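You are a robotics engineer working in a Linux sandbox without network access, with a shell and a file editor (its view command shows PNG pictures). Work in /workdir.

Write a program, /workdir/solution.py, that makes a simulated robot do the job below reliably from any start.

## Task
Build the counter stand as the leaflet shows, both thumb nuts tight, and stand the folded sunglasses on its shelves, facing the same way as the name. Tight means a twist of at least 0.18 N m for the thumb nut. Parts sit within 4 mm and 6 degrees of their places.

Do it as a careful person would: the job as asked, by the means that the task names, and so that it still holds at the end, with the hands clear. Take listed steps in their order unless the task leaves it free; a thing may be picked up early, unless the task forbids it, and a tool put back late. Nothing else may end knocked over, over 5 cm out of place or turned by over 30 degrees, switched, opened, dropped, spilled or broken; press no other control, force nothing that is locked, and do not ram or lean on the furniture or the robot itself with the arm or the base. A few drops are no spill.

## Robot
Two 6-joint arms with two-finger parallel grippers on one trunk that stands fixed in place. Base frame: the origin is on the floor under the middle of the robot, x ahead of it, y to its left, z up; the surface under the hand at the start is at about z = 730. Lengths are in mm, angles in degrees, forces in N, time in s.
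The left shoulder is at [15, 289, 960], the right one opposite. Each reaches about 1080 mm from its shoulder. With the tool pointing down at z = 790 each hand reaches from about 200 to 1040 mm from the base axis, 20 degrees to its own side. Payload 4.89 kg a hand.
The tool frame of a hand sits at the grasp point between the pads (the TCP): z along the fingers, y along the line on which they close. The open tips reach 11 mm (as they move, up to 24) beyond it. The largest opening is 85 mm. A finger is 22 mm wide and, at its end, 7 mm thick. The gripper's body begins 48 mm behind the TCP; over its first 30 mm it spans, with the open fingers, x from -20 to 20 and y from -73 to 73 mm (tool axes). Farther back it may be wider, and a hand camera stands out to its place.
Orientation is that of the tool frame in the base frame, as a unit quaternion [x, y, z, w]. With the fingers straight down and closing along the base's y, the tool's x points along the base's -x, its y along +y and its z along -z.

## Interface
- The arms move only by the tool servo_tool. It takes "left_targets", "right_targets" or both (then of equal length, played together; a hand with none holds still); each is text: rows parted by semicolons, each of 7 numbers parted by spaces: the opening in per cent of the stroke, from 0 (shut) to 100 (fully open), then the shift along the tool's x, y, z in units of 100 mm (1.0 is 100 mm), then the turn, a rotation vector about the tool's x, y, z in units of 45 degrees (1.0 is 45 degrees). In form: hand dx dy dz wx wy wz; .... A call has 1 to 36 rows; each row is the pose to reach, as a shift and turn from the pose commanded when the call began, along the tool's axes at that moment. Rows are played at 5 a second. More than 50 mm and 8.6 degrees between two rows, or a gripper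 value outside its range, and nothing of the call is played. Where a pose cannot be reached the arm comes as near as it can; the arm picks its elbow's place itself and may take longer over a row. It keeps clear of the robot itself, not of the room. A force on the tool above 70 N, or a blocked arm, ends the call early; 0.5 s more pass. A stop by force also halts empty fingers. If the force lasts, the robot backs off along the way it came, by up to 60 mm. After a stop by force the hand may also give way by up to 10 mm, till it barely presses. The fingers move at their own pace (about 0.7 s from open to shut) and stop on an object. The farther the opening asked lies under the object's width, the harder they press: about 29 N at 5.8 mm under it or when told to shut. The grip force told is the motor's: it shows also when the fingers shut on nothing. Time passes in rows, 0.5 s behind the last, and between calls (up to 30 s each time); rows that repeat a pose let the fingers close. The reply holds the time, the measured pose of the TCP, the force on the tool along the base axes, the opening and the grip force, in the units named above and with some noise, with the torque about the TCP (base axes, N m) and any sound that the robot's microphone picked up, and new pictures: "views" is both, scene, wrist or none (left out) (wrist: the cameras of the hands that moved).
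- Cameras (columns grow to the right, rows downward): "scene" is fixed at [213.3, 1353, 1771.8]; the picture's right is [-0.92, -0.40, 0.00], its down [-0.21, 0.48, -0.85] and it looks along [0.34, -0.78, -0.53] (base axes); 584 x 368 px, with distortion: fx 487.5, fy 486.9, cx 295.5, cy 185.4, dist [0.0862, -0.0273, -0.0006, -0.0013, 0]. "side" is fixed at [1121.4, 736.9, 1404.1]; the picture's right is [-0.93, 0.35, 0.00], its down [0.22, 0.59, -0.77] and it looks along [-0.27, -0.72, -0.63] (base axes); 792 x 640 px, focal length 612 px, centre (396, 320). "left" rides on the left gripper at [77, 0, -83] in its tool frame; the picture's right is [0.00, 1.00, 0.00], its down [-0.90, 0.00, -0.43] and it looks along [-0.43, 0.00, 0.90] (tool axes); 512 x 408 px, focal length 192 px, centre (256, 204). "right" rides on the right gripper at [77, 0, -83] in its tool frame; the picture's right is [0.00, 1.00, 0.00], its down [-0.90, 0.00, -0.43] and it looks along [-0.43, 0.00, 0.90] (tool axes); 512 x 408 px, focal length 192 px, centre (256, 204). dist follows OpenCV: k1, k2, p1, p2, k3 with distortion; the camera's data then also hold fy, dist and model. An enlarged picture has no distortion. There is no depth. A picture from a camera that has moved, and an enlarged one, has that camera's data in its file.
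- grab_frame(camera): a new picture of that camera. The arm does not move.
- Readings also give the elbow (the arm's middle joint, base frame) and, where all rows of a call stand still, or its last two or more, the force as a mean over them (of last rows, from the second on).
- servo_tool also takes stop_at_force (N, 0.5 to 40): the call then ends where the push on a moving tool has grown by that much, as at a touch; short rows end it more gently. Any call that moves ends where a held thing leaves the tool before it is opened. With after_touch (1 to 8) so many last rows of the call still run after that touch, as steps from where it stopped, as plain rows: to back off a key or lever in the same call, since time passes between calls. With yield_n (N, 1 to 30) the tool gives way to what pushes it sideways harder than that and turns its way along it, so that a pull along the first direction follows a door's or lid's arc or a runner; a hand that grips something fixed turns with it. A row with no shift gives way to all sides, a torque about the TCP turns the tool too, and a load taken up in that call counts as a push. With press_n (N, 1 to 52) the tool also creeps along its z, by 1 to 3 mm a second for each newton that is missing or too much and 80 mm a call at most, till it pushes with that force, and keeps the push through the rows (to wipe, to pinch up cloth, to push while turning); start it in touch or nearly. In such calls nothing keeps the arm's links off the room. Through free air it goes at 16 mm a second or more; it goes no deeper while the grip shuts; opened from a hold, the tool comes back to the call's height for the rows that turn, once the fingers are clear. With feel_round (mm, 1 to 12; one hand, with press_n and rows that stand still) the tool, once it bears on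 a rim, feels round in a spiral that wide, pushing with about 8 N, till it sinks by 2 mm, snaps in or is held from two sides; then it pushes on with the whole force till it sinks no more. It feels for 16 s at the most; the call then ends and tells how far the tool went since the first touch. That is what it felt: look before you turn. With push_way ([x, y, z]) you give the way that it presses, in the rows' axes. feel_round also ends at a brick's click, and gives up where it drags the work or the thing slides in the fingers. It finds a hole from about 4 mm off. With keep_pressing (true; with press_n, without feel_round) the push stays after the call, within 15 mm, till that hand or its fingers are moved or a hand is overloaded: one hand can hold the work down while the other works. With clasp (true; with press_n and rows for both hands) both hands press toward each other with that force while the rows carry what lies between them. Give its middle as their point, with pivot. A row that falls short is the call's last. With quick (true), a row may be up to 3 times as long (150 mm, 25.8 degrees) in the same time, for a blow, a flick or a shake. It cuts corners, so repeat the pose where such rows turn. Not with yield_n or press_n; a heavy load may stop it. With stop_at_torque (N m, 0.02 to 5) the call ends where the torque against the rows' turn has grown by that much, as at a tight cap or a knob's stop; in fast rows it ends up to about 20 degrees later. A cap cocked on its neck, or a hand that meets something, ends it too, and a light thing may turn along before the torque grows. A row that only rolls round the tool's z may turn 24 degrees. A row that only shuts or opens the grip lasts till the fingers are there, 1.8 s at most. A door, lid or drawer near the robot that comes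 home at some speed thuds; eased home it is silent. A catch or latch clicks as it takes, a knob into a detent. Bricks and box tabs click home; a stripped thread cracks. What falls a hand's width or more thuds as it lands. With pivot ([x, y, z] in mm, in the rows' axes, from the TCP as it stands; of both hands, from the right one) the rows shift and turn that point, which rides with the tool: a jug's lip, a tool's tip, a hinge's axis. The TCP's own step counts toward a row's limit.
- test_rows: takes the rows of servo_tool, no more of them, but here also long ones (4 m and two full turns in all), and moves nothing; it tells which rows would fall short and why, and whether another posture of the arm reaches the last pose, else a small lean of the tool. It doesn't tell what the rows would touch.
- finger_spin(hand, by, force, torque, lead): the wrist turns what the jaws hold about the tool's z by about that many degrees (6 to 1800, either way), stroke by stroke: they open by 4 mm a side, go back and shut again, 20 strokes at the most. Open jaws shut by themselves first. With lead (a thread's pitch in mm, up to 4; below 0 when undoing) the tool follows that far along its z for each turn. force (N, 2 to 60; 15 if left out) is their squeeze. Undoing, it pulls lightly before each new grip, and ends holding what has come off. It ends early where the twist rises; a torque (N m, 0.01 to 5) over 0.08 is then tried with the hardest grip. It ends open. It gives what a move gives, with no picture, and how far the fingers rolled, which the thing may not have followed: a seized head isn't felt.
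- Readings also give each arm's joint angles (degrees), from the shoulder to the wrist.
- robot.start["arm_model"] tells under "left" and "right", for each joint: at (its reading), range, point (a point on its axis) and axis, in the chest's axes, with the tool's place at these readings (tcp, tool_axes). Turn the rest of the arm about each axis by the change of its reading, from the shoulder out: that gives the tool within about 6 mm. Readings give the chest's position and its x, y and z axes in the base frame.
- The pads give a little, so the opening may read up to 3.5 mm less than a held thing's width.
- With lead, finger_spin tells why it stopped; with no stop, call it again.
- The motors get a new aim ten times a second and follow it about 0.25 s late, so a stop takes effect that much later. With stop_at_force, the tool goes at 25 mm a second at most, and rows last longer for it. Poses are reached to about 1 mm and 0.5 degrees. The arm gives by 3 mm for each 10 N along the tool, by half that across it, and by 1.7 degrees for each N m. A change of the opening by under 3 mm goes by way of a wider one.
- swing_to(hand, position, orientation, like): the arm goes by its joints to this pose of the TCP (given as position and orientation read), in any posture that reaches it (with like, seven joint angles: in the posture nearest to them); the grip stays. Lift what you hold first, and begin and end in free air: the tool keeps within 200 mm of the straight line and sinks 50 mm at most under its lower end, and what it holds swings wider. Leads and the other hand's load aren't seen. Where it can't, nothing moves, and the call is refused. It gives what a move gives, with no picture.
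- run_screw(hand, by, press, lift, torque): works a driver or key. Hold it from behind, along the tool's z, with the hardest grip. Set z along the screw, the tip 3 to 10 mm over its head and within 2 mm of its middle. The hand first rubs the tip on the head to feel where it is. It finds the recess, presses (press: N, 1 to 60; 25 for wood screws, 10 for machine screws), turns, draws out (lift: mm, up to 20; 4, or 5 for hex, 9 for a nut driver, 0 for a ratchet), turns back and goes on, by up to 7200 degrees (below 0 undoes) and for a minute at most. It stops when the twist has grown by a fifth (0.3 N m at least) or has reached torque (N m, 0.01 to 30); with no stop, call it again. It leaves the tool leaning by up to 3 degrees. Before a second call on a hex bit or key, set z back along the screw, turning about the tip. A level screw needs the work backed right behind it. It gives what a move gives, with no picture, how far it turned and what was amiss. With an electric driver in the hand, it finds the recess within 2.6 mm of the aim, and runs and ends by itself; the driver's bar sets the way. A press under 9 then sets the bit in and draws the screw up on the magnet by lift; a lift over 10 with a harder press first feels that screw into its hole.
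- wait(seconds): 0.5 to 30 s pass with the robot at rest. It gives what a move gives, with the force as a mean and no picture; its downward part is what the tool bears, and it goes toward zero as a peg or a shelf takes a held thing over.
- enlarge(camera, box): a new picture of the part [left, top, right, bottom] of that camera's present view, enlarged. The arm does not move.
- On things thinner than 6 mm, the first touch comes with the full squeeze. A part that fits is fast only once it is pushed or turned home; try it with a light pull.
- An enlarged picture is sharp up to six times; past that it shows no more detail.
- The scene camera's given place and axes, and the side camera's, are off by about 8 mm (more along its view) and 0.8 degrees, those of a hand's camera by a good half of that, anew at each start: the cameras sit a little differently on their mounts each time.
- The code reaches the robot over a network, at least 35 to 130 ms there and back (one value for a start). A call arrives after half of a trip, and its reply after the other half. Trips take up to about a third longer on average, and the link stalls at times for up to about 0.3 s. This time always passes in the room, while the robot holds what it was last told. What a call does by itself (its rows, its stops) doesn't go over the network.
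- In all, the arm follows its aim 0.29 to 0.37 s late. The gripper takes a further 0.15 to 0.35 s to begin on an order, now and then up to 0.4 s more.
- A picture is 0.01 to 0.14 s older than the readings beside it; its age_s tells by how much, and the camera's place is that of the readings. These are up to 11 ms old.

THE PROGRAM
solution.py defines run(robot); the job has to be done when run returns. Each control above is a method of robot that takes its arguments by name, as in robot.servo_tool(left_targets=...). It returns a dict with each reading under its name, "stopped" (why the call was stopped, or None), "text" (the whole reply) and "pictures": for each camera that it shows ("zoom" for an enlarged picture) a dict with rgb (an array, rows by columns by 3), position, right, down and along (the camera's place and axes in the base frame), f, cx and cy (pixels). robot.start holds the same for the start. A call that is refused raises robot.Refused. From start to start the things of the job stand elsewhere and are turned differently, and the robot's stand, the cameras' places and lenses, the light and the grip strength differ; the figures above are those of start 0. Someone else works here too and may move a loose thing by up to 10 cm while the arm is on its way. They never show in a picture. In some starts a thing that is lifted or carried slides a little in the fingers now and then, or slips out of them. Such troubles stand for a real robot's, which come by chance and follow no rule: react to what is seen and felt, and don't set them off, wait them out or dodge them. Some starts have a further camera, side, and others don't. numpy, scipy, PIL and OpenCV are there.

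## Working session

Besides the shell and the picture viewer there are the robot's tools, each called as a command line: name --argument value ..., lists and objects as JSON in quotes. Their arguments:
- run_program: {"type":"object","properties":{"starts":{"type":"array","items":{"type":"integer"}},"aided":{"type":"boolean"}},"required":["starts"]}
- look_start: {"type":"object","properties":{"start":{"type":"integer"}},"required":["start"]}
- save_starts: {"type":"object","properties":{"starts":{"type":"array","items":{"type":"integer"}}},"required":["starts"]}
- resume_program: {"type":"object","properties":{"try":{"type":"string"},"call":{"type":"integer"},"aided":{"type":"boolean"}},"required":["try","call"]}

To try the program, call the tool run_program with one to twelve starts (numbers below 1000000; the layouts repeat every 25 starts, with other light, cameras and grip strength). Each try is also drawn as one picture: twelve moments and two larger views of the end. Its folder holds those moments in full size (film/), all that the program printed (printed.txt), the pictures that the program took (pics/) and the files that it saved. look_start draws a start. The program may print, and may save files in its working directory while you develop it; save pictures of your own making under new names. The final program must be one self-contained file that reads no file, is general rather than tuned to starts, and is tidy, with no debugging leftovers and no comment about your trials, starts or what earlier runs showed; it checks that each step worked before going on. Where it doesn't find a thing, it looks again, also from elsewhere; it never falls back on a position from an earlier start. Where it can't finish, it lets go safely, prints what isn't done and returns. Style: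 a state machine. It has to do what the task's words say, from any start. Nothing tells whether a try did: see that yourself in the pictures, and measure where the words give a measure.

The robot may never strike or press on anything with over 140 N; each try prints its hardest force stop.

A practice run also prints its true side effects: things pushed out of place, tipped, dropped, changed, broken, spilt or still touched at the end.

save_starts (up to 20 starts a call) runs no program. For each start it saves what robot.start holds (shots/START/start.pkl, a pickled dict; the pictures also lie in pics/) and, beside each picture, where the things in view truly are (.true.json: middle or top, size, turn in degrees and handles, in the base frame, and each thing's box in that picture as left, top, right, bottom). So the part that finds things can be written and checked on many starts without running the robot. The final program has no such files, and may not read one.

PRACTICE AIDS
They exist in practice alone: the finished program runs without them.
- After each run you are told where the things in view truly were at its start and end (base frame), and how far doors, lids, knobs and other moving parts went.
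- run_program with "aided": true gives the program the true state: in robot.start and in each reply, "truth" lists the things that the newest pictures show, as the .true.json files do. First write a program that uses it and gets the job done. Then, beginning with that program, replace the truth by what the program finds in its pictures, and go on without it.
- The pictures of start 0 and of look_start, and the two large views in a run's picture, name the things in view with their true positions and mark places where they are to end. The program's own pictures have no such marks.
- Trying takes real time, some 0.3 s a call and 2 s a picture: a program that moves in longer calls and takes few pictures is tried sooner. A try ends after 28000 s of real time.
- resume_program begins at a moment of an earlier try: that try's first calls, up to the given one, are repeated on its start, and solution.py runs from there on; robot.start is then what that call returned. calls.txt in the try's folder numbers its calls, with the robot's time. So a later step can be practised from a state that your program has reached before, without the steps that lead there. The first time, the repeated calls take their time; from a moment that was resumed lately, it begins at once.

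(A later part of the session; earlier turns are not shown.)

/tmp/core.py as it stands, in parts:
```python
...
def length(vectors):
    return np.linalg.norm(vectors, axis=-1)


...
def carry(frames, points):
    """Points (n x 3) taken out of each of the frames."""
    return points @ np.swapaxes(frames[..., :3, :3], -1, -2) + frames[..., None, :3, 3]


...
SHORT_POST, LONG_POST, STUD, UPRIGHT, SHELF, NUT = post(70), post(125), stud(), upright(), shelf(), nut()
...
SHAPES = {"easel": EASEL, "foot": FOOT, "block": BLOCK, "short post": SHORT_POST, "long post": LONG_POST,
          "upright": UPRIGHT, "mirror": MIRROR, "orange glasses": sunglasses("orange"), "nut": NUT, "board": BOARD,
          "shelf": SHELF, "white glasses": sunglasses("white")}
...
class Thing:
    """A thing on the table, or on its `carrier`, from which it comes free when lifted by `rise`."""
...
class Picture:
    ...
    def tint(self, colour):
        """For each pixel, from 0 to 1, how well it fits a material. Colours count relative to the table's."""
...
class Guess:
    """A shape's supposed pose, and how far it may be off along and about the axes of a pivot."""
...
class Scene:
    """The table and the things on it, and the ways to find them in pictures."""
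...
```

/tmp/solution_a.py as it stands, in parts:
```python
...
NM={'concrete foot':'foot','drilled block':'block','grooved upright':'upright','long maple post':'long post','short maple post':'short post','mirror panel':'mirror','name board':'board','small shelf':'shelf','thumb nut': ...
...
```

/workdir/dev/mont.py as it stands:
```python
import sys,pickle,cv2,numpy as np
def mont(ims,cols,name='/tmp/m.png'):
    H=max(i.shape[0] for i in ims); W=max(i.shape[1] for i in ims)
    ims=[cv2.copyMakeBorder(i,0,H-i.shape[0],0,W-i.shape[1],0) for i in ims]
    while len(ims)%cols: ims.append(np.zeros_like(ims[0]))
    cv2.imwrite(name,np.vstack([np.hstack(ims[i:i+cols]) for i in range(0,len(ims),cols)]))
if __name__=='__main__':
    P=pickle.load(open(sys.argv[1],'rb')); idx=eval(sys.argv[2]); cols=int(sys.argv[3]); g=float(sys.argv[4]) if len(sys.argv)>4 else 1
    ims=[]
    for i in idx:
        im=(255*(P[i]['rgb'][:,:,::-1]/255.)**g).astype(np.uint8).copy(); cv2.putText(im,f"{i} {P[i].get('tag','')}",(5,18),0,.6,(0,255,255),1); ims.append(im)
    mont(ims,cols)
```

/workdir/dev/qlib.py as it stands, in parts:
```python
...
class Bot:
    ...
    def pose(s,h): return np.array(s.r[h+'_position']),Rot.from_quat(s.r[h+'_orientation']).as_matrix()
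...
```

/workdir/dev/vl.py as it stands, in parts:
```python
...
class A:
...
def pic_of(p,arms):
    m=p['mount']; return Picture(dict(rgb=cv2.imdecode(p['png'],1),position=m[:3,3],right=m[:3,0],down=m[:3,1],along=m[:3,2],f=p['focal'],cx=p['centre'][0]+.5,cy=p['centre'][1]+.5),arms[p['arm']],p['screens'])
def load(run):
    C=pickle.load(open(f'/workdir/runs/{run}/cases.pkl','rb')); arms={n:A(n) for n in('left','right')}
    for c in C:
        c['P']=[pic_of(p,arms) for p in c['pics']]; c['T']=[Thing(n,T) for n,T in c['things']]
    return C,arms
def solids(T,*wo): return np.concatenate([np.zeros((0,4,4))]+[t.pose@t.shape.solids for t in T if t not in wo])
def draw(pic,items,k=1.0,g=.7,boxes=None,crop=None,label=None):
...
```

run_program --starts '[0,2,3,6]' --aided true

```text
start 0: the program ran to its end; ended at 1281 s after 656 calls; force stops 0; side effects: none; picture: runs/012_start0/film.png
truly, at the start (base frame, mm): concrete foot middle [832.0, -104.0, 748.0], turned 71.0 degrees; short maple post middle [733.0, 236.0, 787.0], turned -86.0 degrees; small shelf middle [760.0, -460.0, 740.0], turned 105.0 degrees; sample sunglasses middle [639.0, -13.0, 752.0], turned -98.0 degrees; long maple post middle [740.0, 146.0, 814.0], turned -86.0 degrees; small shelf middle [949.0, -441.0, 740.0], turned -92.0 degrees; sample sunglasses middle [677.0, -167.0, 751.0], turned -90.0 degrees; grooved upright middle [808.0, 241.0, 825.0], turned -86.0 degrees; grooved upright middle [815.0, 152.0, 825.0], turned 94.0 degrees; mirror panel middle [890.0, 202.0, 801.0], turned -86.0 degrees; name board middle [1116.0, -389.0, 746.0], turned -117.0 degrees; thumb nut middle [637.0, -238.0, 738.0], turned -61.0 degrees; thumb nut middle [654.0,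 -422.0, 738.0], turned -154.0 degrees; orange sample sunglasses left temple middle [648.0, -11.0, 757.0], turned to 88.0 degrees (shut 88.0, open 0.0); orange sample sunglasses right temple middle [652.0, -19.0, 757.0], turned to 87.6 degrees (shut 88.0, open 0.0); drilled block middle [808.0, 196.0, 743.0], turned -86.0 degrees
truly, at the end (base frame, mm): concrete foot middle [832.0, -104.0, 748.0], turned 71.0 degrees; short maple post middle [810.0, -189.0, 789.0], turned 161.0 degrees; small shelf middle [831.0, -196.0, 818.0], turned 71.0 degrees; sample sunglasses middle [639.0, -13.0, 752.0], turned -98.0 degrees; long maple post middle [868.0, -23.0, 816.0], turned -19.0 degrees; small shelf middle [889.0, -30.0, 873.0], turned 71.0 degrees; sample sunglasses middle [677.0, -167.0, 751.0], turned -90.0 degrees; grooved upright middle [807.0, -30.0, 827.0], turned -109.0 degrees; grooved upright middle [767.0, -147.0, 827.0], turned 71.0 degrees; mirror panel middle [787.0, -89.0, 831.0], turned -109.0 degrees; name board middle [726.0, -414.0, 744.0], turned 142.0 degrees; thumb nut middle [870.0, -23.0, 891.0], turned -40.0 degrees; thumb nut middle [811.0, -190.0, 836.0], turned 175.0 degrees
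truly, parts that move: orange sample sunglasses left temple turns from 88 (shut) to 0 (open) degrees: 88 at the start, 88 to 88 on the way, 88 at the end; orange sample sunglasses right temple turns from 88 (shut) to 0 (open) degrees: 87.6 at the start, 87.6 to 87.6 on the way, 87.6 at the end; white sample sunglasses right temple turns from 88 (shut) to 0 (open) degrees: 87.6 at the start, 87.6 to 87.6 on the way, 87.6 at the end; white sample sunglasses left temple turns from 88 (shut) to 0 (open) degrees: 88 at the start, 88 to 88 on the way, 88 at the end
ded pose at [-207.3   -6.6  -41.3] 41 F [ 1.   0.2 -1.3] tz 0.03 w 0.1 22.0 {}
mount: the board slipped out of the hand
1232 RECOVER board
1232 SEARCH board
     #139 measure board q0.70 a-0.11 s1.81 shift [-10.3 -10.1   0. ] [0.  0.  2.2] | true [-22.7 -22.2  -2. ] yaw 0 tilt 90
     #140 find board q0.93 a0.87 s2.05 at [ 735.9 -401.   744. ] up [ 0. -1.  0.] | true [ 0.  -0.4  0. ] yaw 0 tilt 90
     plan board right seat 0.0 spot (0, 0, 19) w 28 skew 0 lean 0 cpu 0
1256 READ_NAME board
     #141 measure board q0.92 a0.87 s1.91 shift [ 0.4 -0.6  0. ] [ 0.  -0.   0.1] | true [-0.4  0.3  0. ] yaw -0 tilt 90
     lettering 2.00
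     lettering 0.00
1281 GIVE_UP board
1281 RECOVER board
Not done: board, orange glasses, white glasses
.
.
.
.
.
.
.
.
.
.
.
.
.
.
.
.
.
.
.
.
.
.
.
.
.
.
.
.
.
.
.
.
.
.
.
.
.
.
.
.
.
.
.
.
.
.
.
.
.
.
.
.
.
.
.
.
.
.
.
.
.
.
.
.
.
.
.
.
.
.
.
.
.
.
.
.
.
.
.
.
.
.
.
.
.
.
.
.
.
.
.
.
.
.
.
.
.
.
.
.
.
.
.
.
.
.
.
.
.
.
.
.
.
.
.
.
.
.
.
.
.
.
.
.
.
.
.
.
.
.
.
.
.
.
.
.
.
.
.
.
.
.
.
.
.
.
.
.
.
.
.
.
.
.
.
.
.
.
.
.
.
.
.
.
.
.
.
.
.
.
.
.
.
.
.
.
.
.
.
.
.
.
.
.
.
.
.
.
.
.
.
.
.
.
.
.
.
.
.
.
.
.
.
.
.
.
.
.
.
.
.
.
.
.
.
.
.
.
.
.
.
.
.
.
.
.
.
.
.
.
.
.
.
.
.
.
.
.
.
.
.
.
.
.
.
.
.
.
.
.
.
.
.
.
.
.
.
.
.
.
.
.
.
.
.
.
.
.
.
.
.
.
.
.
.
.
.
.
.
.
.
.
.
.
.
.
.
.
.
.
.
.
.
.
.
.
.
.
.
.
.
.
.
.
.
.
.
.
.
.
.
.
.
.
.
.
.
.
.
.
.
.
.
.
.
.
.
.
.
.
.
.
.
.
.
.
.
.
.
.
.
.
.
.
.
.
.
.
.
.
.
.
.
.
.
.
.
.
.
.
.
.
.
.
.
.
.
.
.
.
.
.
.
.
.
.
.
.
.
.
.
.
.
.
.
.
.
.
.
.
.
.
.
.
.
.
.
.
.
.
.
.
.
.
.
.
.
.
.
.
.
.
.
.
.
.
.
.
.
.
.
.
.
.
.
.
.
.
.
.
.
.
.
.
.
.
.
.
.
.
.
.
.
.
.
.
.
.
.
.
.
.
.
.
.
.
.
.
.
.
.
.
.
.
.
.
.
.
.
.
.
.
.
.
.
.
.
.
.
.
.
.
.
.
.
.
.
.
.
.
.
.
.
.
.
.
.
.
.
.
.
.
.
.
.
.
.
.
.
.
.
.
.
.
.
.
.
.
.
.
.
.
.
.
.
.
.
.
.
.
.
.
.
.
.
.
.
.
.
.
.
.
.
.
.
.
.
.
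.
.
.
.
.
.
.
.
.
.
.
.
.
.
.
.
.
.
.
.
.
.
.
.
.
.
.
.
.
.
.
.
.
.
.
.
.
.
.
.
.
.
.
.
.
.
.
.
.
.
.
.
.
.
.
.
.
.
.
.
.
.
.
.
.
.
.
.
.
.
.
.
.
.
.
.
.
.
.
.
.
.
.
.
.
.
.
.
.
.
.
.
.
.
.
.
.
.
.
.
.
.
.
.
.
.
.
.
.
.
.
.
.
.
.
.
.
.
.
.
.
.
.
.
.
.
.
.
.
.
.
.
.
.
.
.
.
.
.
.
.
.
.
.
.
.
.
.
.
.
.
.
t=1281 done 9/12
319 mount: the shelf does not go down to its place
319 recover shelf
370 mount heard: thud
370 mount: the shelf slipped out of the hand
370 recover shelf
370 search shelf
482 put_back nut
549 put_back nut
611 put_back nut
1232 mount: the board slipped out of the hand
1232 recover board
1232 search board
1281 give_up board
1281 recover board

start 2: the program ran to its end; ended at 1160 s after 615 calls; force stops 0; side effects: none; picture: runs/012_start2/film.png
truly, at the start (base frame, mm): concrete foot middle [830.0, -75.0, 748.0], turned 107.0 degrees; short maple post middle [677.0, 256.0, 787.0], turned -66.0 degrees; small shelf middle [757.0, -516.0, 740.0], turned -43.0 degrees; sample sunglasses middle [631.0, -69.0, 752.0], turned -88.0 degrees; long maple post middle [713.0, 173.0, 814.0], turned -66.0 degrees; small shelf middle [897.0, -380.0, 740.0], turned -89.0 degrees; sample sunglasses middle [669.0, -244.0, 751.0], turned -84.0 degrees; grooved upright middle [746.0, 286.0, 825.0], turned -66.0 degrees; grooved upright middle [782.0, 203.0, 825.0], turned 114.0 degrees; mirror panel middle [836.0, 276.0, 801.0], turned -66.0 degrees; name board middle [1067.0, -334.0, 746.0], turned -157.0 degrees; thumb nut middle [816.0, -345.0, 738.0], turned 69.0 degrees; thumb nut middle [729.0, -334.0, 738.0], turned 173.0 degrees; white sample sunglasses right temple middle [684.0, -247.0, 756.0], turned to 87.6 degrees (shut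 88.0, open 0.0); white sample sunglasses left temple middle [678.0, -239.0, 756.0], turned to 88.0 degrees (shut 88.0, open 0.0); drilled block middle [761.0, 243.0, 743.0], turned -66.0 degrees
truly, at the end (base frame, mm): concrete foot middle [830.0, -75.0, 748.0], turned 107.0 degrees; short maple post middle [862.0, -158.0, 789.0], turned 17.0 degrees; small shelf middle [882.0, -151.0, 818.0], turned 107.0 degrees; sample sunglasses middle [905.0, -146.0, 835.0], turned 107.0 degrees; long maple post middle [812.0, 11.0, 816.0], turned 107.0 degrees; small shelf middle [833.0, 18.0, 873.0], turned 108.0 degrees; sample sunglasses middle [858.0, 23.0, 889.0], turned 110.0 degrees; grooved upright middle [766.0, -29.0, 827.0], turned -73.0 degrees; grooved upright middle [802.0, -148.0, 827.0], turned 107.0 degrees; mirror panel middle [784.0, -90.0, 831.0], turned -73.0 degrees; name board middle [783.0, -89.0, 920.0], turned 107.0 degrees; thumb nut middle [814.0, 12.0, 891.0], turned -96.0 degrees; thumb nut middle [863.0, -157.0, 836.0], turned -148.0 degrees
truly, parts that move: white sample sunglasses right temple turns from 88 (shut) to 0 (open) degrees: 87.6 at the start, 87.6 to 87.9 on the way, 87.6 at the end; white sample sunglasses left temple turns from 88 (shut) to 0 (open) degrees: 88 at the start, 88 to 88 on the way, 88 at the end; orange sample sunglasses left temple turns from 88 (shut) to 0 (open) degrees: 88 at the start, 88 to 88 on the way, 88 at the end; orange sample sunglasses right temple turns from 88 (shut) to 0 (open) degrees: 87.6 at the start, 87.6 to 88 on the way, 87.6 at the end
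140 measure nut q0.87 a0.29 s2.18 shift [-0.  -2.2  0.3] [-0.1 -0.1 -0.1] | true [ 0.5 -0.7 -1.6] yaw 105 tilt 2
     #141 measure nut q0.92 a0.32 s2.02 shift [ 0.8 -2.4  0.5] [ 0.1  0.  -0. ] | true [ 0.3  0.1 -1. ] yaw 157 tilt 1
     #142 measure upright q0.95 a0.50 s0.36 shift [ 0.6  0.9 -0. ] [-0.   0.2 -0.6] | true [ 1.4 -1.8  0.2] yaw 0 tilt 0
     #143 measure upright q0.88 a0.61 s0.54 shift [-0.7 -0.5 -0. ] [ 0.1 -0.3 -0.8] | true [ 0.3 -1.2  0.8] yaw 2 tilt 0
     #144 measure mirror q0.89 a0.36 s0.08 shift [-0.  -1.5  0.3] [-0.2 -0.  -0.2] | true [-1.2 -1.4 -1. ] yaw -179 tilt 0
     #145 measure board q0.78 a0.44 s1.58 shift [-0.   2.2  0.5] [ 1.   0.1 -0.5] | true [ 0.5  0.8 -0.5] yaw 1 tilt 0
     #146 measure orange glasses q0.60 a0.36 s1.82 shift [ 0.8 -1.   1.5] [1.2 0.9 0.3] | true [ 0.4 -0.6 -0.9] yaw 0 tilt 2
     #147 measure white glasses q0.76 a0.41 s1.87 shift [-0.   0.2 -0.1] [-0.2  0.7 -0.2] | true [ 0.2 -0.4 -0.6] yaw 1 tilt 1
The stand is built and the sunglasses stand on it.
.
.
.
.
.
.
.
.
.
.
.
.
.
.
.
.
.
.
.
.
.
.
.
.
.
.
.
.
.
.
.
.
.
.
.
.
.
.
.
.
.
.
.
.
.
.
.
.
.
.
.
.
.
.
.
.
.
.
.
.
.
.
.
.
.
.
.
.
.
.
.
.
.
.
.
.
.
.
.
.
.
.
.
.
.
.
.
.
.
.
.
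.
.
.
.
.
.
.
.
.
.
.
.
.
.
.
.
.
.
.
.
.
.
.
.
.
.
.
.
.
.
.
.
.
.
.
.
.
.
.
.
.
.
.
.
.
.
.
.
.
.
.
.
.
.
.
.
.
.
.
.
.
.
.
.
.
.
.
.
.
.
.
.
.
.
.
.
.
.
.
.
.
.
.
.
.
.
.
.
.
.
.
.
.
.
.
.
.
.
.
.
.
.
.
.
.
.
.
.
.
.
.
.
.
.
.
.
.
.
.
.
.
.
.
.
.
.
.
.
.
.
.
.
.
.
.
.
.
.
.
.
.
.
.
.
.
.
.
.
.
.
.
.
.
.
.
.
.
.
.
.
.
.
.
.
.
.
.
.
.
.
.
.
.
.
.
.
.
.
.
.
.
.
.
.
.
.
.
.
.
.
.
.
.
.
.
.
.
.
.
.
.
.
.
.
.
.
.
.
.
.
.
.
.
.
.
.
.
.
.
.
.
.
.
.
.
.
.
.
.
.
.
.
.
.
.
.
.
.
.
.
.
.
.
.
.
.
.
.
.
.
.
.
.
.
.
.
.
.
.
.
.
.
.
.
.
.
.
.
.
.
.
.
.
.
.
.
.
.
.
.
.
.
.
.
.
.
.
.
.
.
.
.
.
.
.
.
.
.
.
.
.
.
.
.
.
.
.
.
.
.
.
.
.
.
.
.
.
.
.
.
.
.
.
.
.
.
.
.
.
.
.
.
.
.
.
.
.
.
.
.
.
.
.
.
.
.
.
.
.
.
.
.
.
.
.
.
.
.
.
.
.
.
.
.
.
.
.
.
.
.
.
.
.
.
.
.
.
.
.
.
.
.
.
.
.
.
.
.
.
.
.
.
.
.
.
.
.
.
.
.
.
.
.
.
.
.
.
.
.
.
.
.
.
.
.
.
.
.
.
.
.
.
.
.
.
.
.
.
.
.
.
.
.
.
.
.
.
.
.
.
.
.
.
.
.
.
.
.
.
.
.
.
.
.
.
.
.
.
.
.
.
.
.
.
.
.
.
.
.
.
.
.
.
.
.
.
.
.
.
.
.
.
.
.
.
.
.
.
.
.
.
.
.
.
.
.
.
.
.
.
.
.
.
.
.
.
.
.
.
.
.
.
.
.
.
.
.
.
.
.
.
.
.
.
.
.
.
.
.
.
.
.
.
.
.
.
.
.
.
.
.
.
.
.
.
.
.
.
.
.
.
.
.
.
.
.
.
.
.
.
.
.
.
.
.
.
.
.
.
.
.
.
.
.
.
.
.
.
.
.
.
.
.
.
.
.
.
.
.
.
.
.
.
.
.
.
.
.
.
.
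.
.
.
.
.
.
.
.
.
t=1160 done 12/12
758 approach: the right arm did not arrive
758 recover upright

start 3: the program ran to its end; ended at 1296 s after 661 calls; force stops 0; side effects: none; picture: runs/012_start3/film.png
truly, at the start (base frame, mm): concrete foot middle [852.0, -107.0, 748.0], turned -90.0 degrees; short maple post middle [779.0, 290.0, 787.0], turned -95.0 degrees; small shelf middle [761.0, -425.0, 740.0], turned -175.0 degrees; sample sunglasses middle [703.0, -25.0, 752.0], turned -104.0 degrees; long maple post middle [770.0, 200.0, 814.0], turned -95.0 degrees; small shelf middle [1024.0, -129.0, 740.0], turned 39.0 degrees; sample sunglasses middle [665.0, -204.0, 751.0], turned -121.0 degrees; grooved upright middle [853.0, 283.0, 825.0], turned -95.0 degrees; grooved upright middle [845.0, 193.0, 825.0], turned 85.0 degrees; mirror panel middle [927.0, 231.0, 801.0], turned -95.0 degrees; name board middle [1049.0, -285.0, 746.0], turned 4.0 degrees; thumb nut middle [745.0, -242.0, 738.0], turned 127.0 degrees; thumb nut middle [841.0, -333.0, 738.0], turned -108.0 degrees; orange sample sunglasses left temple middle [713.0, -24.0, 757.0], turned to 88.0 degrees (shut 88.0, open 0.0); orange sample sunglasses right temple middle [716.0, -33.0, 757.0], turned to 87.6 degrees (shut 88.0, open 0.0); white sample sunglasses right temple middle [675.0, -214.0, 756.0], turned to 87.6 degrees (shut 88.0, open 0.0)
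truly, at the end (base frame, mm): concrete foot middle [852.0, -107.0, 748.0], turned -90.0 degrees; short maple post middle [845.0, -19.0, 789.0], turned -90.0 degrees; small shelf middle [823.0, -19.0, 818.0], turned -88.0 degrees; sample sunglasses middle [802.0, -19.0, 835.0], turned -89.0 degrees; long maple post middle [845.0, -195.0, 816.0], turned 0.0 degrees; small shelf middle [823.0, -194.0, 873.0], turned -90.0 degrees; sample sunglasses middle [802.0, -190.0, 889.0], turned -91.0 degrees; grooved upright middle [900.0, -44.0, 827.0], turned -90.0 degrees; grooved upright middle [900.0, -168.0, 827.0], turned 90.0 degrees; mirror panel middle [900.0, -106.0, 831.0], turned -90.0 degrees; name board middle [900.0, -107.0, 920.0], turned -90.0 degrees; thumb nut middle [843.0, -194.0, 891.0], turned 136.0 degrees; thumb nut middle [843.0, -19.0, 836.0], turned -143.0 degrees
truly, parts that move: orange sample sunglasses left temple turns from 88 (shut) to 0 (open) degrees: 88 at the start, 88 to 88 on the way, 88 at the end; orange sample sunglasses right temple turns from 88 (shut) to 0 (open) degrees: 87.6 at the start, 87.6 to 88 on the way, 87.6 at the end; white sample sunglasses right temple turns from 88 (shut) to 0 (open) degrees: 87.6 at the start, 87.6 to 88 on the way, 87.6 at the end; white sample sunglasses left temple turns from 88 (shut) to 0 (open) degrees: 88 at the start, 88 to 88 on the way, 88 at the end
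ift [ 0.3 -0.5 -1.3] [ 0.2 -0.4 -0. ] | true [-0.7 -0.2  0.6] yaw -53 tilt 2
     #151 measure nut q0.91 a0.28 s2.10 shift [-1.4 -1.7 -0. ] [-0.  -0.3  0.1] | true [-0.5  1.2  0.8] yaw -134 tilt 2
     #152 measure upright q0.98 a0.51 s0.62 shift [-0.6  1.5  0. ] [0.  0.5 0.1] | true [-0.1 -0.  -0.9] yaw -0 tilt 0
     #153 measure upright q0.88 a0.58 s0.42 shift [ 0.7 -0.1  0. ] [ 0.4 -0.3  0.8] | true [-0.9 -0.6 -0.6] yaw 1 tilt 0
     #154 measure board q0.82 a0.39 s1.85 shift [ 0.4  0.3 -2. ] [0.  0.7 0.4] | true [-0.2  0.4  1.3] yaw -1 tilt 0
     #155 measure orange glasses q0.75 a0.25 s1.70 shift [-0.4  1.4  1.4] [1.5 1.  0.3] | true [-0.8 -0.3 -1.7] yaw -0 tilt 2
     #156 measure white glasses q0.67 a0.25 s1.76 shift [-1.9  0.1 -3. ] [ 0.5 -0.1  0.2] | true [-0.1  1.5  0.9] yaw -0 tilt 1
     #157 measure mirror q0.64 a0.14 s0.87 shift [-0.3 -3.3  0.2] [-0.8  0.1 -0. ] | true [ 8.2  1.6 -2.3] yaw 0 tilt 0
The stand is built and the sunglasses stand on it.
.
.
.
.
.
.
.
.
.
.
.
.
.
.
.
.
.
.
.
.
.
.
.
.
.
.
.
.
.
.
.
.
.
.
.
.
.
.
.
.
.
.
.
.
.
.
.
.
.
.
.
.
.
.
.
.
.
.
.
.
.
.
.
.
.
.
.
.
.
.
.
.
.
.
.
.
.
.
.
.
.
.
.
.
.
.
.
.
.
.
.
.
.
.
.
.
.
.
.
.
.
.
.
.
.
.
.
.
.
.
.
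.
.
.
.
.
.
.
.
.
.
.
.
.
.
.
.
.
.
.
.
.
.
.
.
.
.
.
.
.
.
.
.
.
.
.
.
.
.
.
.
.
.
.
.
.
.
.
.
.
.
.
.
.
.
.
.
.
.
.
.
.
.
.
.
.
.
.
.
.
.
.
.
.
.
.
.
.
.
.
.
.
.
.
.
.
.
.
.
.
.
.
.
.
.
.
.
.
.
.
.
.
.
.
.
.
.
.
.
.
.
.
.
.
.
.
.
.
.
.
.
.
.
.
.
.
.
.
.
.
.
.
.
.
.
.
.
.
.
.
.
.
.
.
.
.
.
.
.
.
.
.
.
.
.
.
.
.
.
.
.
.
.
.
.
.
.
.
.
.
.
.
.
.
.
.
.
.
.
.
.
.
.
.
.
.
.
.
.
.
.
.
.
.
.
.
.
.
.
.
.
.
.
.
.
.
.
.
.
.
.
.
.
.
.
.
.
.
.
.
.
.
.
.
.
.
.
.
.
.
.
.
.
.
.
.
.
.
.
.
.
.
.
.
.
.
.
.
.
.
.
.
.
.
.
.
.
.
.
.
.
.
.
.
.
.
.
.
.
.
.
.
.
.
.
.
.
.
.
.
.
.
.
.
.
.
.
.
.
.
.
.
.
.
.
.
.
.
.
.
.
.
.
.
.
.
.
.
.
.
.
.
.
.
.
.
.
.
.
.
.
.
.
.
.
.
.
.
.
.
.
.
.
.
.
.
.
.
.
.
.
.
.
.
.
.
.
.
.
.
.
.
.
.
.
.
.
.
.
.
.
.
.
.
.
.
.
.
.
.
.
.
.
.
.
.
.
.
.
.
.
.
.
.
.
.
.
.
.
.
.
.
.
.
.
.
.
.
.
.
.
.
.
.
.
.
.
.
.
.
.
.
.
.
.
.
.
.
.
.
.
.
.
.
.
.
.
.
.
.
.
.
.
.
.
.
.
.
.
.
.
.
.
.
.
.
.
.
.
.
.
.
.
.
.
.
.
.
.
.
.
.
.
.
.
.
.
.
.
.
.
.
.
.
.
.
.
.
.
.
.
.
.
.
.
.
.
.
.
.
.
.
.
.
.
.
.
.
.
.
.
.
.
.
.
.
.
.
.
.
.
.
.
.
.
.
.
.
.
.
.
.
.
.
.
.
.
.
.
.
.
.
.
.
.
.
.
.
.
.
.
.
.
.
.
.
.
.
.
.
.
.
.
.
.
.
.
.
.
.
.
.
.
.
.
.
.
.
.
.
.
.
.
.
.
.
.
.
.
.
.
.
.
.
.
.
.
.
.
.
t=1296 done 12/12
824 approach: row 1 steps farther than a row can; nothing moved
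824 recover upright
1252 search mirror

start 6: the program ran to its end; ended at 1570 s after 792 calls; force stops 0; side effects: none; picture: runs/012_start6/film.png
truly, at the start (base frame, mm): concrete foot middle [882.0, -125.0, 748.0], turned -100.0 degrees; short maple post middle [677.0, 276.0, 787.0], turned -93.0 degrees; small shelf middle [774.0, -444.0, 740.0], turned -76.0 degrees; sample sunglasses middle [724.0, 43.0, 752.0], turned -61.0 degrees; long maple post middle [673.0, 186.0, 814.0], turned -93.0 degrees; small shelf middle [897.0, -429.0, 740.0], turned -94.0 degrees; sample sunglasses middle [731.0, -262.0, 751.0], turned -97.0 degrees; grooved upright middle [752.0, 273.0, 825.0], turned -93.0 degrees; grooved upright middle [748.0, 183.0, 825.0], turned 87.0 degrees; mirror panel middle [828.0, 224.0, 801.0], turned -93.0 degrees; name board middle [1038.0, -437.0, 746.0], turned -9.0 degrees; thumb nut middle [733.0, -147.0, 738.0], turned -175.0 degrees; thumb nut middle [642.0, -173.0, 738.0], turned 157.0 degrees; orange sample sunglasses left temple middle [730.0, 50.0, 757.0], turned to 88.0 degrees (shut 88.0, open 0.0); orange sample sunglasses right temple middle [738.0, 46.0, 757.0], turned to 87.6 degrees (shut 88.0, open 0.0); drilled block middle [747.0, 228.0, 743.0], turned -93.0 degrees
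truly, at the end (base frame, mm): concrete foot middle [882.0, -125.0, 748.0], turned -100.0 degrees; short maple post middle [890.0, -37.0, 789.0], turned -100.0 degrees; small shelf middle [868.0, -34.0, 818.0], turned -100.0 degrees; sample sunglasses middle [848.0, -29.0, 835.0], turned -98.0 degrees; long maple post middle [860.0, -210.0, 816.0], turned -10.0 degrees; small shelf middle [838.0, -205.0, 873.0], turned -101.0 degrees; sample sunglasses middle [818.0, -201.0, 889.0], turned -99.0 degrees; grooved upright middle [940.0, -71.0, 827.0], turned -100.0 degrees; grooved upright middle [919.0, -194.0, 827.0], turned 80.0 degrees; mirror panel middle [929.0, -131.0, 831.0], turned -100.0 degrees; name board middle [929.0, -133.0, 920.0], turned -100.0 degrees; thumb nut middle [888.0, -37.0, 836.0], turned -52.0 degrees; thumb nut middle [858.0, -209.0, 891.0], turned 27.0 degrees
truly, parts that move: orange sample sunglasses left temple turns from 88 (shut) to 0 (open) degrees: 88 at the start, 88 to 88 on the way, 88 at the end; orange sample sunglasses right temple turns from 88 (shut) to 0 (open) degrees: 87.6 at the start, 87.6 to 88 on the way, 87.6 at the end; white sample sunglasses left temple turns from 88 (shut) to 0 (open) degrees: 88 at the start, 88 to 88 on the way, 88 at the end; white sample sunglasses right temple turns from 88 (shut) to 0 (open) degrees: 87.6 at the start, 87.6 to 88 on the way, 87.6 at the end
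[ 0.2 -0.2  0.1] | true [-0.6 -0.5 -0.4] yaw 48 tilt 2
     #182 measure nut q0.80 a0.32 s2.07 shift [-1.2  0.5 -0.4] [ 0.1 -0.4 -0. ] | true [0.3 1.4 0.8] yaw 127 tilt 1
     #183 measure upright q0.98 a0.43 s0.75 shift [-1.8  2.3 -0.1] [-0.1 -0.5 -1.2] | true [ 0.4 -2.3 -0.9] yaw -1 tilt 0
     #184 measure upright q0.79 a0.44 s0.63 shift [ 1.1 -1.5 -0.1] [1.7 1.6 0.7] | true [-1.6 -4.1  1.7] yaw -0 tilt 0
     #185 measure mirror q0.89 a0.00 s0.21 shift [-0.   1.3  0.3] [ 0.2 -0.   0.3] | true [-2.   1.6 -0.3] yaw -0 tilt 0
     #186 measure board q0.77 a0.41 s1.74 shift [-1.4 -0.4 -0.8] [-1.2  1.1  0.2] | true [-0.3 -1.8  1.3] yaw -0 tilt 0
     #187 measure orange glasses q0.74 a0.34 s1.56 shift [-0.2 -0.3 -0.6] [ 2.  -0.5  0.8] | true [0.3 0.8 0.7] yaw 0 tilt 2
     #188 measure white glasses q0.64 a0.23 s1.71 shift [-0.1 -1.7 -2.8] [ 0.   0.2 -0.4] | true [ 2.3 -0.8  0.9] yaw 1 tilt 1
The stand is built and the sunglasses stand on it.
.
.
.
.
.
.
.
.
.
.
.
.
.
.
.
.
.
.
.
.
.
.
.
.
.
.
.
.
.
.
.
.
.
.
.
.
.
.
.
.
.
.
.
.
.
.
.
.
.
.
.
.
.
.
.
.
.
.
.
.
.
.
.
.
.
.
.
.
.
.
.
.
.
.
.
.
.
.
.
.
.
.
.
.
.
.
.
.
.
.
.
.
.
.
.
.
.
.
.
.
.
.
.
.
.
.
.
.
.
.
.
.
.
.
.
.
.
.
.
.
.
.
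.
.
.
.
.
.
.
.
.
.
.
.
.
.
.
.
.
.
.
.
.
.
.
.
.
.
.
.
.
.
.
.
.
.
.
.
.
.
.
.
.
.
.
.
.
.
.
.
.
.
.
.
.
.
.
.
.
.
.
.
.
.
.
.
.
.
.
.
.
.
.
.
.
.
.
.
.
.
.
.
.
.
.
.
.
.
.
.
.
.
.
.
.
.
.
.
.
.
.
.
.
.
.
.
.
.
.
.
.
.
.
.
.
.
.
.
.
.
.
.
.
.
.
.
.
.
.
.
.
.
.
.
.
.
.
.
.
.
.
.
.
.
.
.
.
.
.
.
.
.
.
.
.
.
.
.
.
.
.
.
.
.
.
.
.
.
.
.
.
.
.
.
.
.
.
.
.
.
.
.
.
.
.
.
.
.
.
.
.
.
.
.
.
.
.
.
.
.
.
.
.
.
.
.
.
.
.
.
.
.
.
.
.
.
.
.
.
.
.
.
.
.
.
.
.
.
.
.
.
.
.
.
.
.
.
.
.
.
.
.
.
.
.
.
.
.
.
.
.
.
.
.
.
.
.
.
.
.
.
.
.
.
.
.
.
.
.
.
.
.
.
.
.
.
.
.
.
.
.
.
.
.
.
.
.
.
.
.
.
.
.
.
.
.
.
.
.
.
.
.
.
.
.
.
.
.
.
.
.
.
.
.
.
.
.
.
.
.
.
.
.
.
.
.
.
.
.
.
.
.
.
.
.
.
.
.
.
.
.
.
.
.
.
.
.
.
.
.
.
.
.
.
.
.
.
.
.
.
.
.
.
.
.
.
.
.
.
.
.
.
.
.
.
.
.
.
.
.
.
.
.
.
.
.
.
.
.
.
.
.
.
.
.
.
.
.
.
.
.
.
.
.
.
.
.
.
.
.
.
.
.
.
.
.
.
.
.
.
.
.
.
.
.
.
.
.
.
.
.
.
.
.
.
.
.
.
.
.
.
.
.
.
.
.
.
.
.
.
.
.
.
.
.
.
.
.
.
.
.
.
.
.
.
.
.
.
.
.
.
.
.
.
.
.
.
.
.
.
.
.
.
.
.
.
.
.
.
.
.
.
.
.
.
.
.
.
.
.
.
.
.
.
.
.
.
.
.
.
.
.
.
.
.
.
.
.
.
.
.
.
.
.
.
.
.
.
.
.
.
.
.
.
.
.
.
.
.
.
.
.
.
.
.
.
.
.
.
.
.
.
.
.
.
.
.
.
.
.
.
.
.
.
.
.
.
.
.
.
.
.
.
.
.
.
.
.
.
.
t=1570 done 12/12
662 put_back nut
719 put_back nut
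780 put_back nut
1258 mount: the upright does not go down to its place
1258 recover upright
```

```bash
cd /workdir; sed -i "s/print('.\\\\n'\*700+'t=/print(' '*2000+'\\\\nt=/" dev/log.py; tail -1 dev/log.py; cut -c1-260 /tmp/fake_all.txt | grep -v "\[\] \[\]"; f=runs/012_start0/printed.txt; sed -n '/^ 2[5-9][0-9] APPROACH shelf/,/ 549 PUT_BACK/p' $f | cut -c1-200 | head -64
```

```text
    print(' '*2000+'\nt=%.0f done %d/12'%(j.t,len(j.done)),*j.notes[:22],sep='\n')
import 1.7
6 done 12 t 705 calls 328 pics 98 cpu 55 [] ['   !! margin -0.8 in mount']
14 done 3 t 186 calls 73 pics 36 cpu 17 ['180 give_up shelf', '180 recover shelf'] []
18 done 8 t 569 calls 271 pics 70 cpu 44 ['564 give_up mirror', '564 recover mirror'] []
```

```bash
cd /workdir; f=runs/012_start0/printed.txt; awk '/MOUNT shelf/{n++} n>=2' $f | cut -c1-190 | head -62
```

```text
 322 MOUNT shelf
     #65 measure shelf q0.95 a0.72 s1.11 shift [-1.6 -1.2  2.6] [ 0.2 -0.6  0.2] | true [0.1 0.4 0.8] yaw 0 tilt 1
     #66 measure shelf q0.94 a0.72 s1.11 shift [-1.5 -0.9  2.5] [ 0.2 -0.7  0.2] | true [0.1 0.2 0.7] yaw 0 tilt 1
     #67 measure short post q0.94 a0.77 s1.24 shift [-0.4 -0.2 -0.2] [-0.1 -0.1  0.7] | true [0.5 1.  0.8] yaw 89 tilt 0
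       > the force on the tool changed by as much as was  at [ 0.4 -0.4 -0.3] 0 F [0.3 0.1 1.8] tz 0.0 w 23.8 29.1 {'stop_at_force': 6}
 340 RELEASE shelf
     #68 measure shelf q0.95 a0.81 s2.10 shift [-0.4 -1.9 -0. ] [ 2.9 -0.3  0.2] | true [0.1 1.1 0.2] yaw -0 tilt 3
     plan shelf right seat 0.9 spot (0, -21, 8) w 66 skew 0 lean 15 cpu 0
 350 APPROACH shelf
     #69 measure shelf q0.93 a0.87 s1.09 shift [-3.6  0.5  0. ] [0. 0. 0.] | true [-0.   0.4  0. ] yaw -0 tilt 0
 355 TAKE shelf
     #70 measure shelf q0.94 a0.86 s0.98 shift [-0.2  0.1  0. ] [ 0.  0. -0.] | true [0.2 0.3 0. ] yaw -0 tilt 0
     clasp w 66.3 29.3 F [-0.2 -0.4  1.9]
     plan shelf right seat 0.6 spot (0, -21, 8) w 66 skew 0 lean 15 cpu 0
 367 MOUNT shelf
       > the held thing left the tool; the commanded pose heard: thud at [-274.2 -198.6  -23.2] -129 F [ 0.8 -1.  -1.5] tz 0.0 w 0.0 23.2 {}
mount: the shelf slipped out of the hand
 370 RECOVER shelf
 370 SEARCH shelf
     #71 measure shelf q0.57 a0.32 s2.20 shift [3.2 3.5 0. ] [0.  0.  5.2] | true [ 0.7 25.   0. ] yaw 5 tilt 0
     #72 find shelf q0.87 a0.81 s2.31 at [ 972.9 -410.   730. ] up [0. 0. 1.] | true [0.9 0.1 0. ] yaw -0 tilt 0
     plan shelf right seat 0.8 spot (0, -21, 8) w 66 skew 0 lean 15 cpu 0
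 394 APPROACH shelf
     #73 measure shelf q0.91 a0.88 s1.08 shift [ 0.5 -0.5  0. ] [0.  0.  0.1] | true [0.4 0.6 0. ] yaw -1 tilt 0
 404 TAKE shelf
     #74 measure shelf q0.90 a0.85 s0.98 shift [-0.3  0.1  0. ] [0.  0.  0.1] | true [0.7 0.5 0. ] yaw -1 tilt 0
     clasp w 65.9 28.6 F [-0.2  0.2  0.4]
     plan shelf right seat 0.6 spot (0, -21, 8) w 66 skew 0 lean 15 cpu 0
 416 MOUNT shelf
     #75 measure shelf q0.81 a0.66 s1.69 shift [ 0.1 -0.2  0.2] [-0.5 -0.6  0.1] | true [ 0.   0.5 -0.1] yaw -0 tilt 1
     #76 measure shelf q0.82 a0.66 s1.69 shift [ 0.1 -0.3  0.3] [-0.6 -0.6  0.1] | true [ 0.   0.4 -0.1] yaw -0 tilt 1
     #77 measure long post q0.90 a0.74 s1.05 shift [0.2 0.2 0.5] [0.2 0.4 0.3] | true [ 0.6  0.3 -0.4] yaw -90 tilt 0
       > the force on the tool changed by as much as was  at [0.7 0.1 0.5] -0 F [0.9 0.2 1.5] tz 0.01 w 65.9 29.0 {'stop_at_force': 6}
 436 RELEASE shelf
     #78 measure shelf q0.85 a0.78 s2.18 shift [ 0.5 -3.6  0.9] [ 2.7 -0.1  0.2] | true [-0.4  0.2 -0.8] yaw -0 tilt 3
     plan nut right seat 0.4 spot (0, 0, 15) w 27.3 skew 0 lean 0 cpu 3
 445 APPROACH nut
     #79 measure nut q0.84 a0.67 s1.23 shift [-3.2 -0.   0. ] [ 0.   0.  -0.6] | true [0.4 1.5 0. ] yaw -171 tilt 0
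 453 TAKE nut
     #80 measure nut q0.96 a0.74 s1.15 shift [ 0.3 -0.2  0. ] [ 0.  0. -0.] | true [0.1 1.7 0. ] yaw -171 tilt 0
     clasp w 28.2 28.7 F [ 0.4 -0.2 -0.8]
     plan nut right seat 0.2 spot (0, 0, 15) w 27.3 skew 0 lean 0 cpu 0
 465 MOUNT nut
     #81 measure nut q0.89 a0.26 s1.86 shift [ 1.8 -0.  -0.4] [ 0.1  0.3 -0. ] | true [ 0.8 -0.2 -0.6] yaw -17 tilt 0
     #82 measure nut q0.75 a0.34 s1.54 shift [-9.4  0.   2.7] [ 0.1 24.7  0. ] | true [-5.1  3.3  2.1] yaw -16 tilt 0
 482 PUT_BACK nut
     #83 measure nut q0.69 a0.74 s1.05 shift [-2.   0.1  3.9] [-0.1 -2.8  0. ] | true [-0.3 11.6  1.4] yaw -17 tilt 25
     #84 measure nut q0.76 a0.76 s1.09 shift [-2.3  0.3  4.8] [-0.1 -3.9 -0. ] | true [-0.5 12.4  1.9] yaw -17 tilt 25
       > the force on the tool changed by as much as was   F [ 0.1 -0.6  0.2] tz 0.03 w 28.2 29.8 {'stop_at_force': 3}
     plan nut right seat 0.4 spot (0, 0, 15) w 27.3 skew 0 lean 0 cpu 3
 509 APPROACH nut
     #85 measure nut q0.86 a0.70 s1.23 shift [-0.9  7.2  0. ] [0.  0.  0.3] | true [0.3 1.2 0. ] yaw -19 tilt 0
     plan nut right seat 0.4 spot (0, 0, 15) w 27.3 skew 0 lean 0 cpu 3
 516 APPROACH nut
     #86 measure nut q0.97 a0.68 s1.23 shift [ 0.  -0.1  0. ] [0.  0.  0.7] | true [0.2 1.4 0. ] yaw -19 tilt 0
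 522 TAKE nut
     #87 measure nut q0.73 a0.49 s1.16 shift [0.5 0.5 0. ] [0.  0.  1.4] | true [-0.3  0.9  0. ] yaw -20 tilt 0
     clasp w 28.0 28.8 F [ 0.6 -0.2  0.3]
     plan nut right seat 0.2 spot (0, 0, 15) w 27.3 skew 0 lean 0 cpu 0
 534 MOUNT nut
     #88 measure nut q0.75 a0.38 s1.83 shift [-5.7  0.3  0.4] [-0.2  5.4  0. ] | true [-4.   2.9  0.4] yaw 34 tilt 1
     #89 measure nut q0.77 a0.47 s1.47 shift [-10.3   0.2   2.2] [-0.  33.5  0.1] | true [-3.   2.5  0.1] yaw 36 tilt 1
```

```bash
cd /workdir/dev; cat > cl.py <<'E'
from vl import *
ALL=dict(SHAPES,stud=STUD)
class Run:
    def __init__(s,run):
        s.C,s.raw=pickle.load(open(f'/workdir/runs/{run}/cases.pkl','rb')); s.arms={n:A(n) for n in('left','right')}; s.cache={}; s.name=run
    def pic(s,n):
        if n not in s.cache:
            if len(s.cache)>40: s.cache.clear()
            s.cache[n]=pic_of(s.raw[n],s.arms); s.cache[n].truth=s.raw[n]['truth']
        return s.cache[n]
    def case(s,i):
        c=s.C[i]; S=Scene(); S.table_outline=c['outline']; S.things=[Thing(n,p) for n,p,w in c['things']]
        for n,(e,t) in c['cams'].items(): s.arms[n].camera_error,s.arms[n].table_tone=e.copy(),t
        wo=[t for t,(n,p,w) in zip(S.things,c['things']) if w]
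        g=Guess(ALL[c['shape']],*c['guess']) if 'guess' in c else None
        return S,g,[s.pic(n) for n in c['pics']],wo
NM2=dict(NM,**{'sample sunglasses':'glasses'})
def vs(name,pose,P):
    shape=ALL[name]; n=name.split()[-1] if 'glasses' in name else name; c=[t for p in P for t in p.truth if NM2[t['name']]==n]
    if not c: return None
    mid=carry(pose,(shape.middle*(1,n!='glasses',1))[None])[0]; t=min(c[::-1],key=lambda t:round(length(t['centre']-mid),1))
    return np.r_[t['centre']-mid,(t['yaw']-np.degrees(np.arctan2(pose[1,0],pose[0,0]))+180)%360-180,t['tilt']]
def show(run,idx,k=.8,cols=3,tint=False,crop=None):
    R=Run(run) if isinstance(run,str) else run; ims=[]
    for i in idx:
        S,g,P,wo=R.case(i); c=R.C[i]; sh=ALL[c['shape']]
        for p in P[:4]:
            ims.append(draw(p,[(sh,c['fit']['pose'])]+([(sh,g.pose,(0,0,255))] if g and 0 else []),k,boxes=S.solids(*wo),label='#%d %s'%(i,p.arm.name),crop=crop))
            if tint: ims.append(cv2.resize(cv2.cvtColor((p.tint(sh.colour)*255).astype(np.uint8),cv2.COLOR_GRAY2BGR),None,fx=k,fy=k))
    mont(ims,cols)
if __name__=='__main__': show(sys.argv[1],eval(sys.argv[2]),*map(eval,sys.argv[3:]))
E
python cl.py 012_start0 '[81,88]' .7 4 True
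```

```text
import 2.2
```

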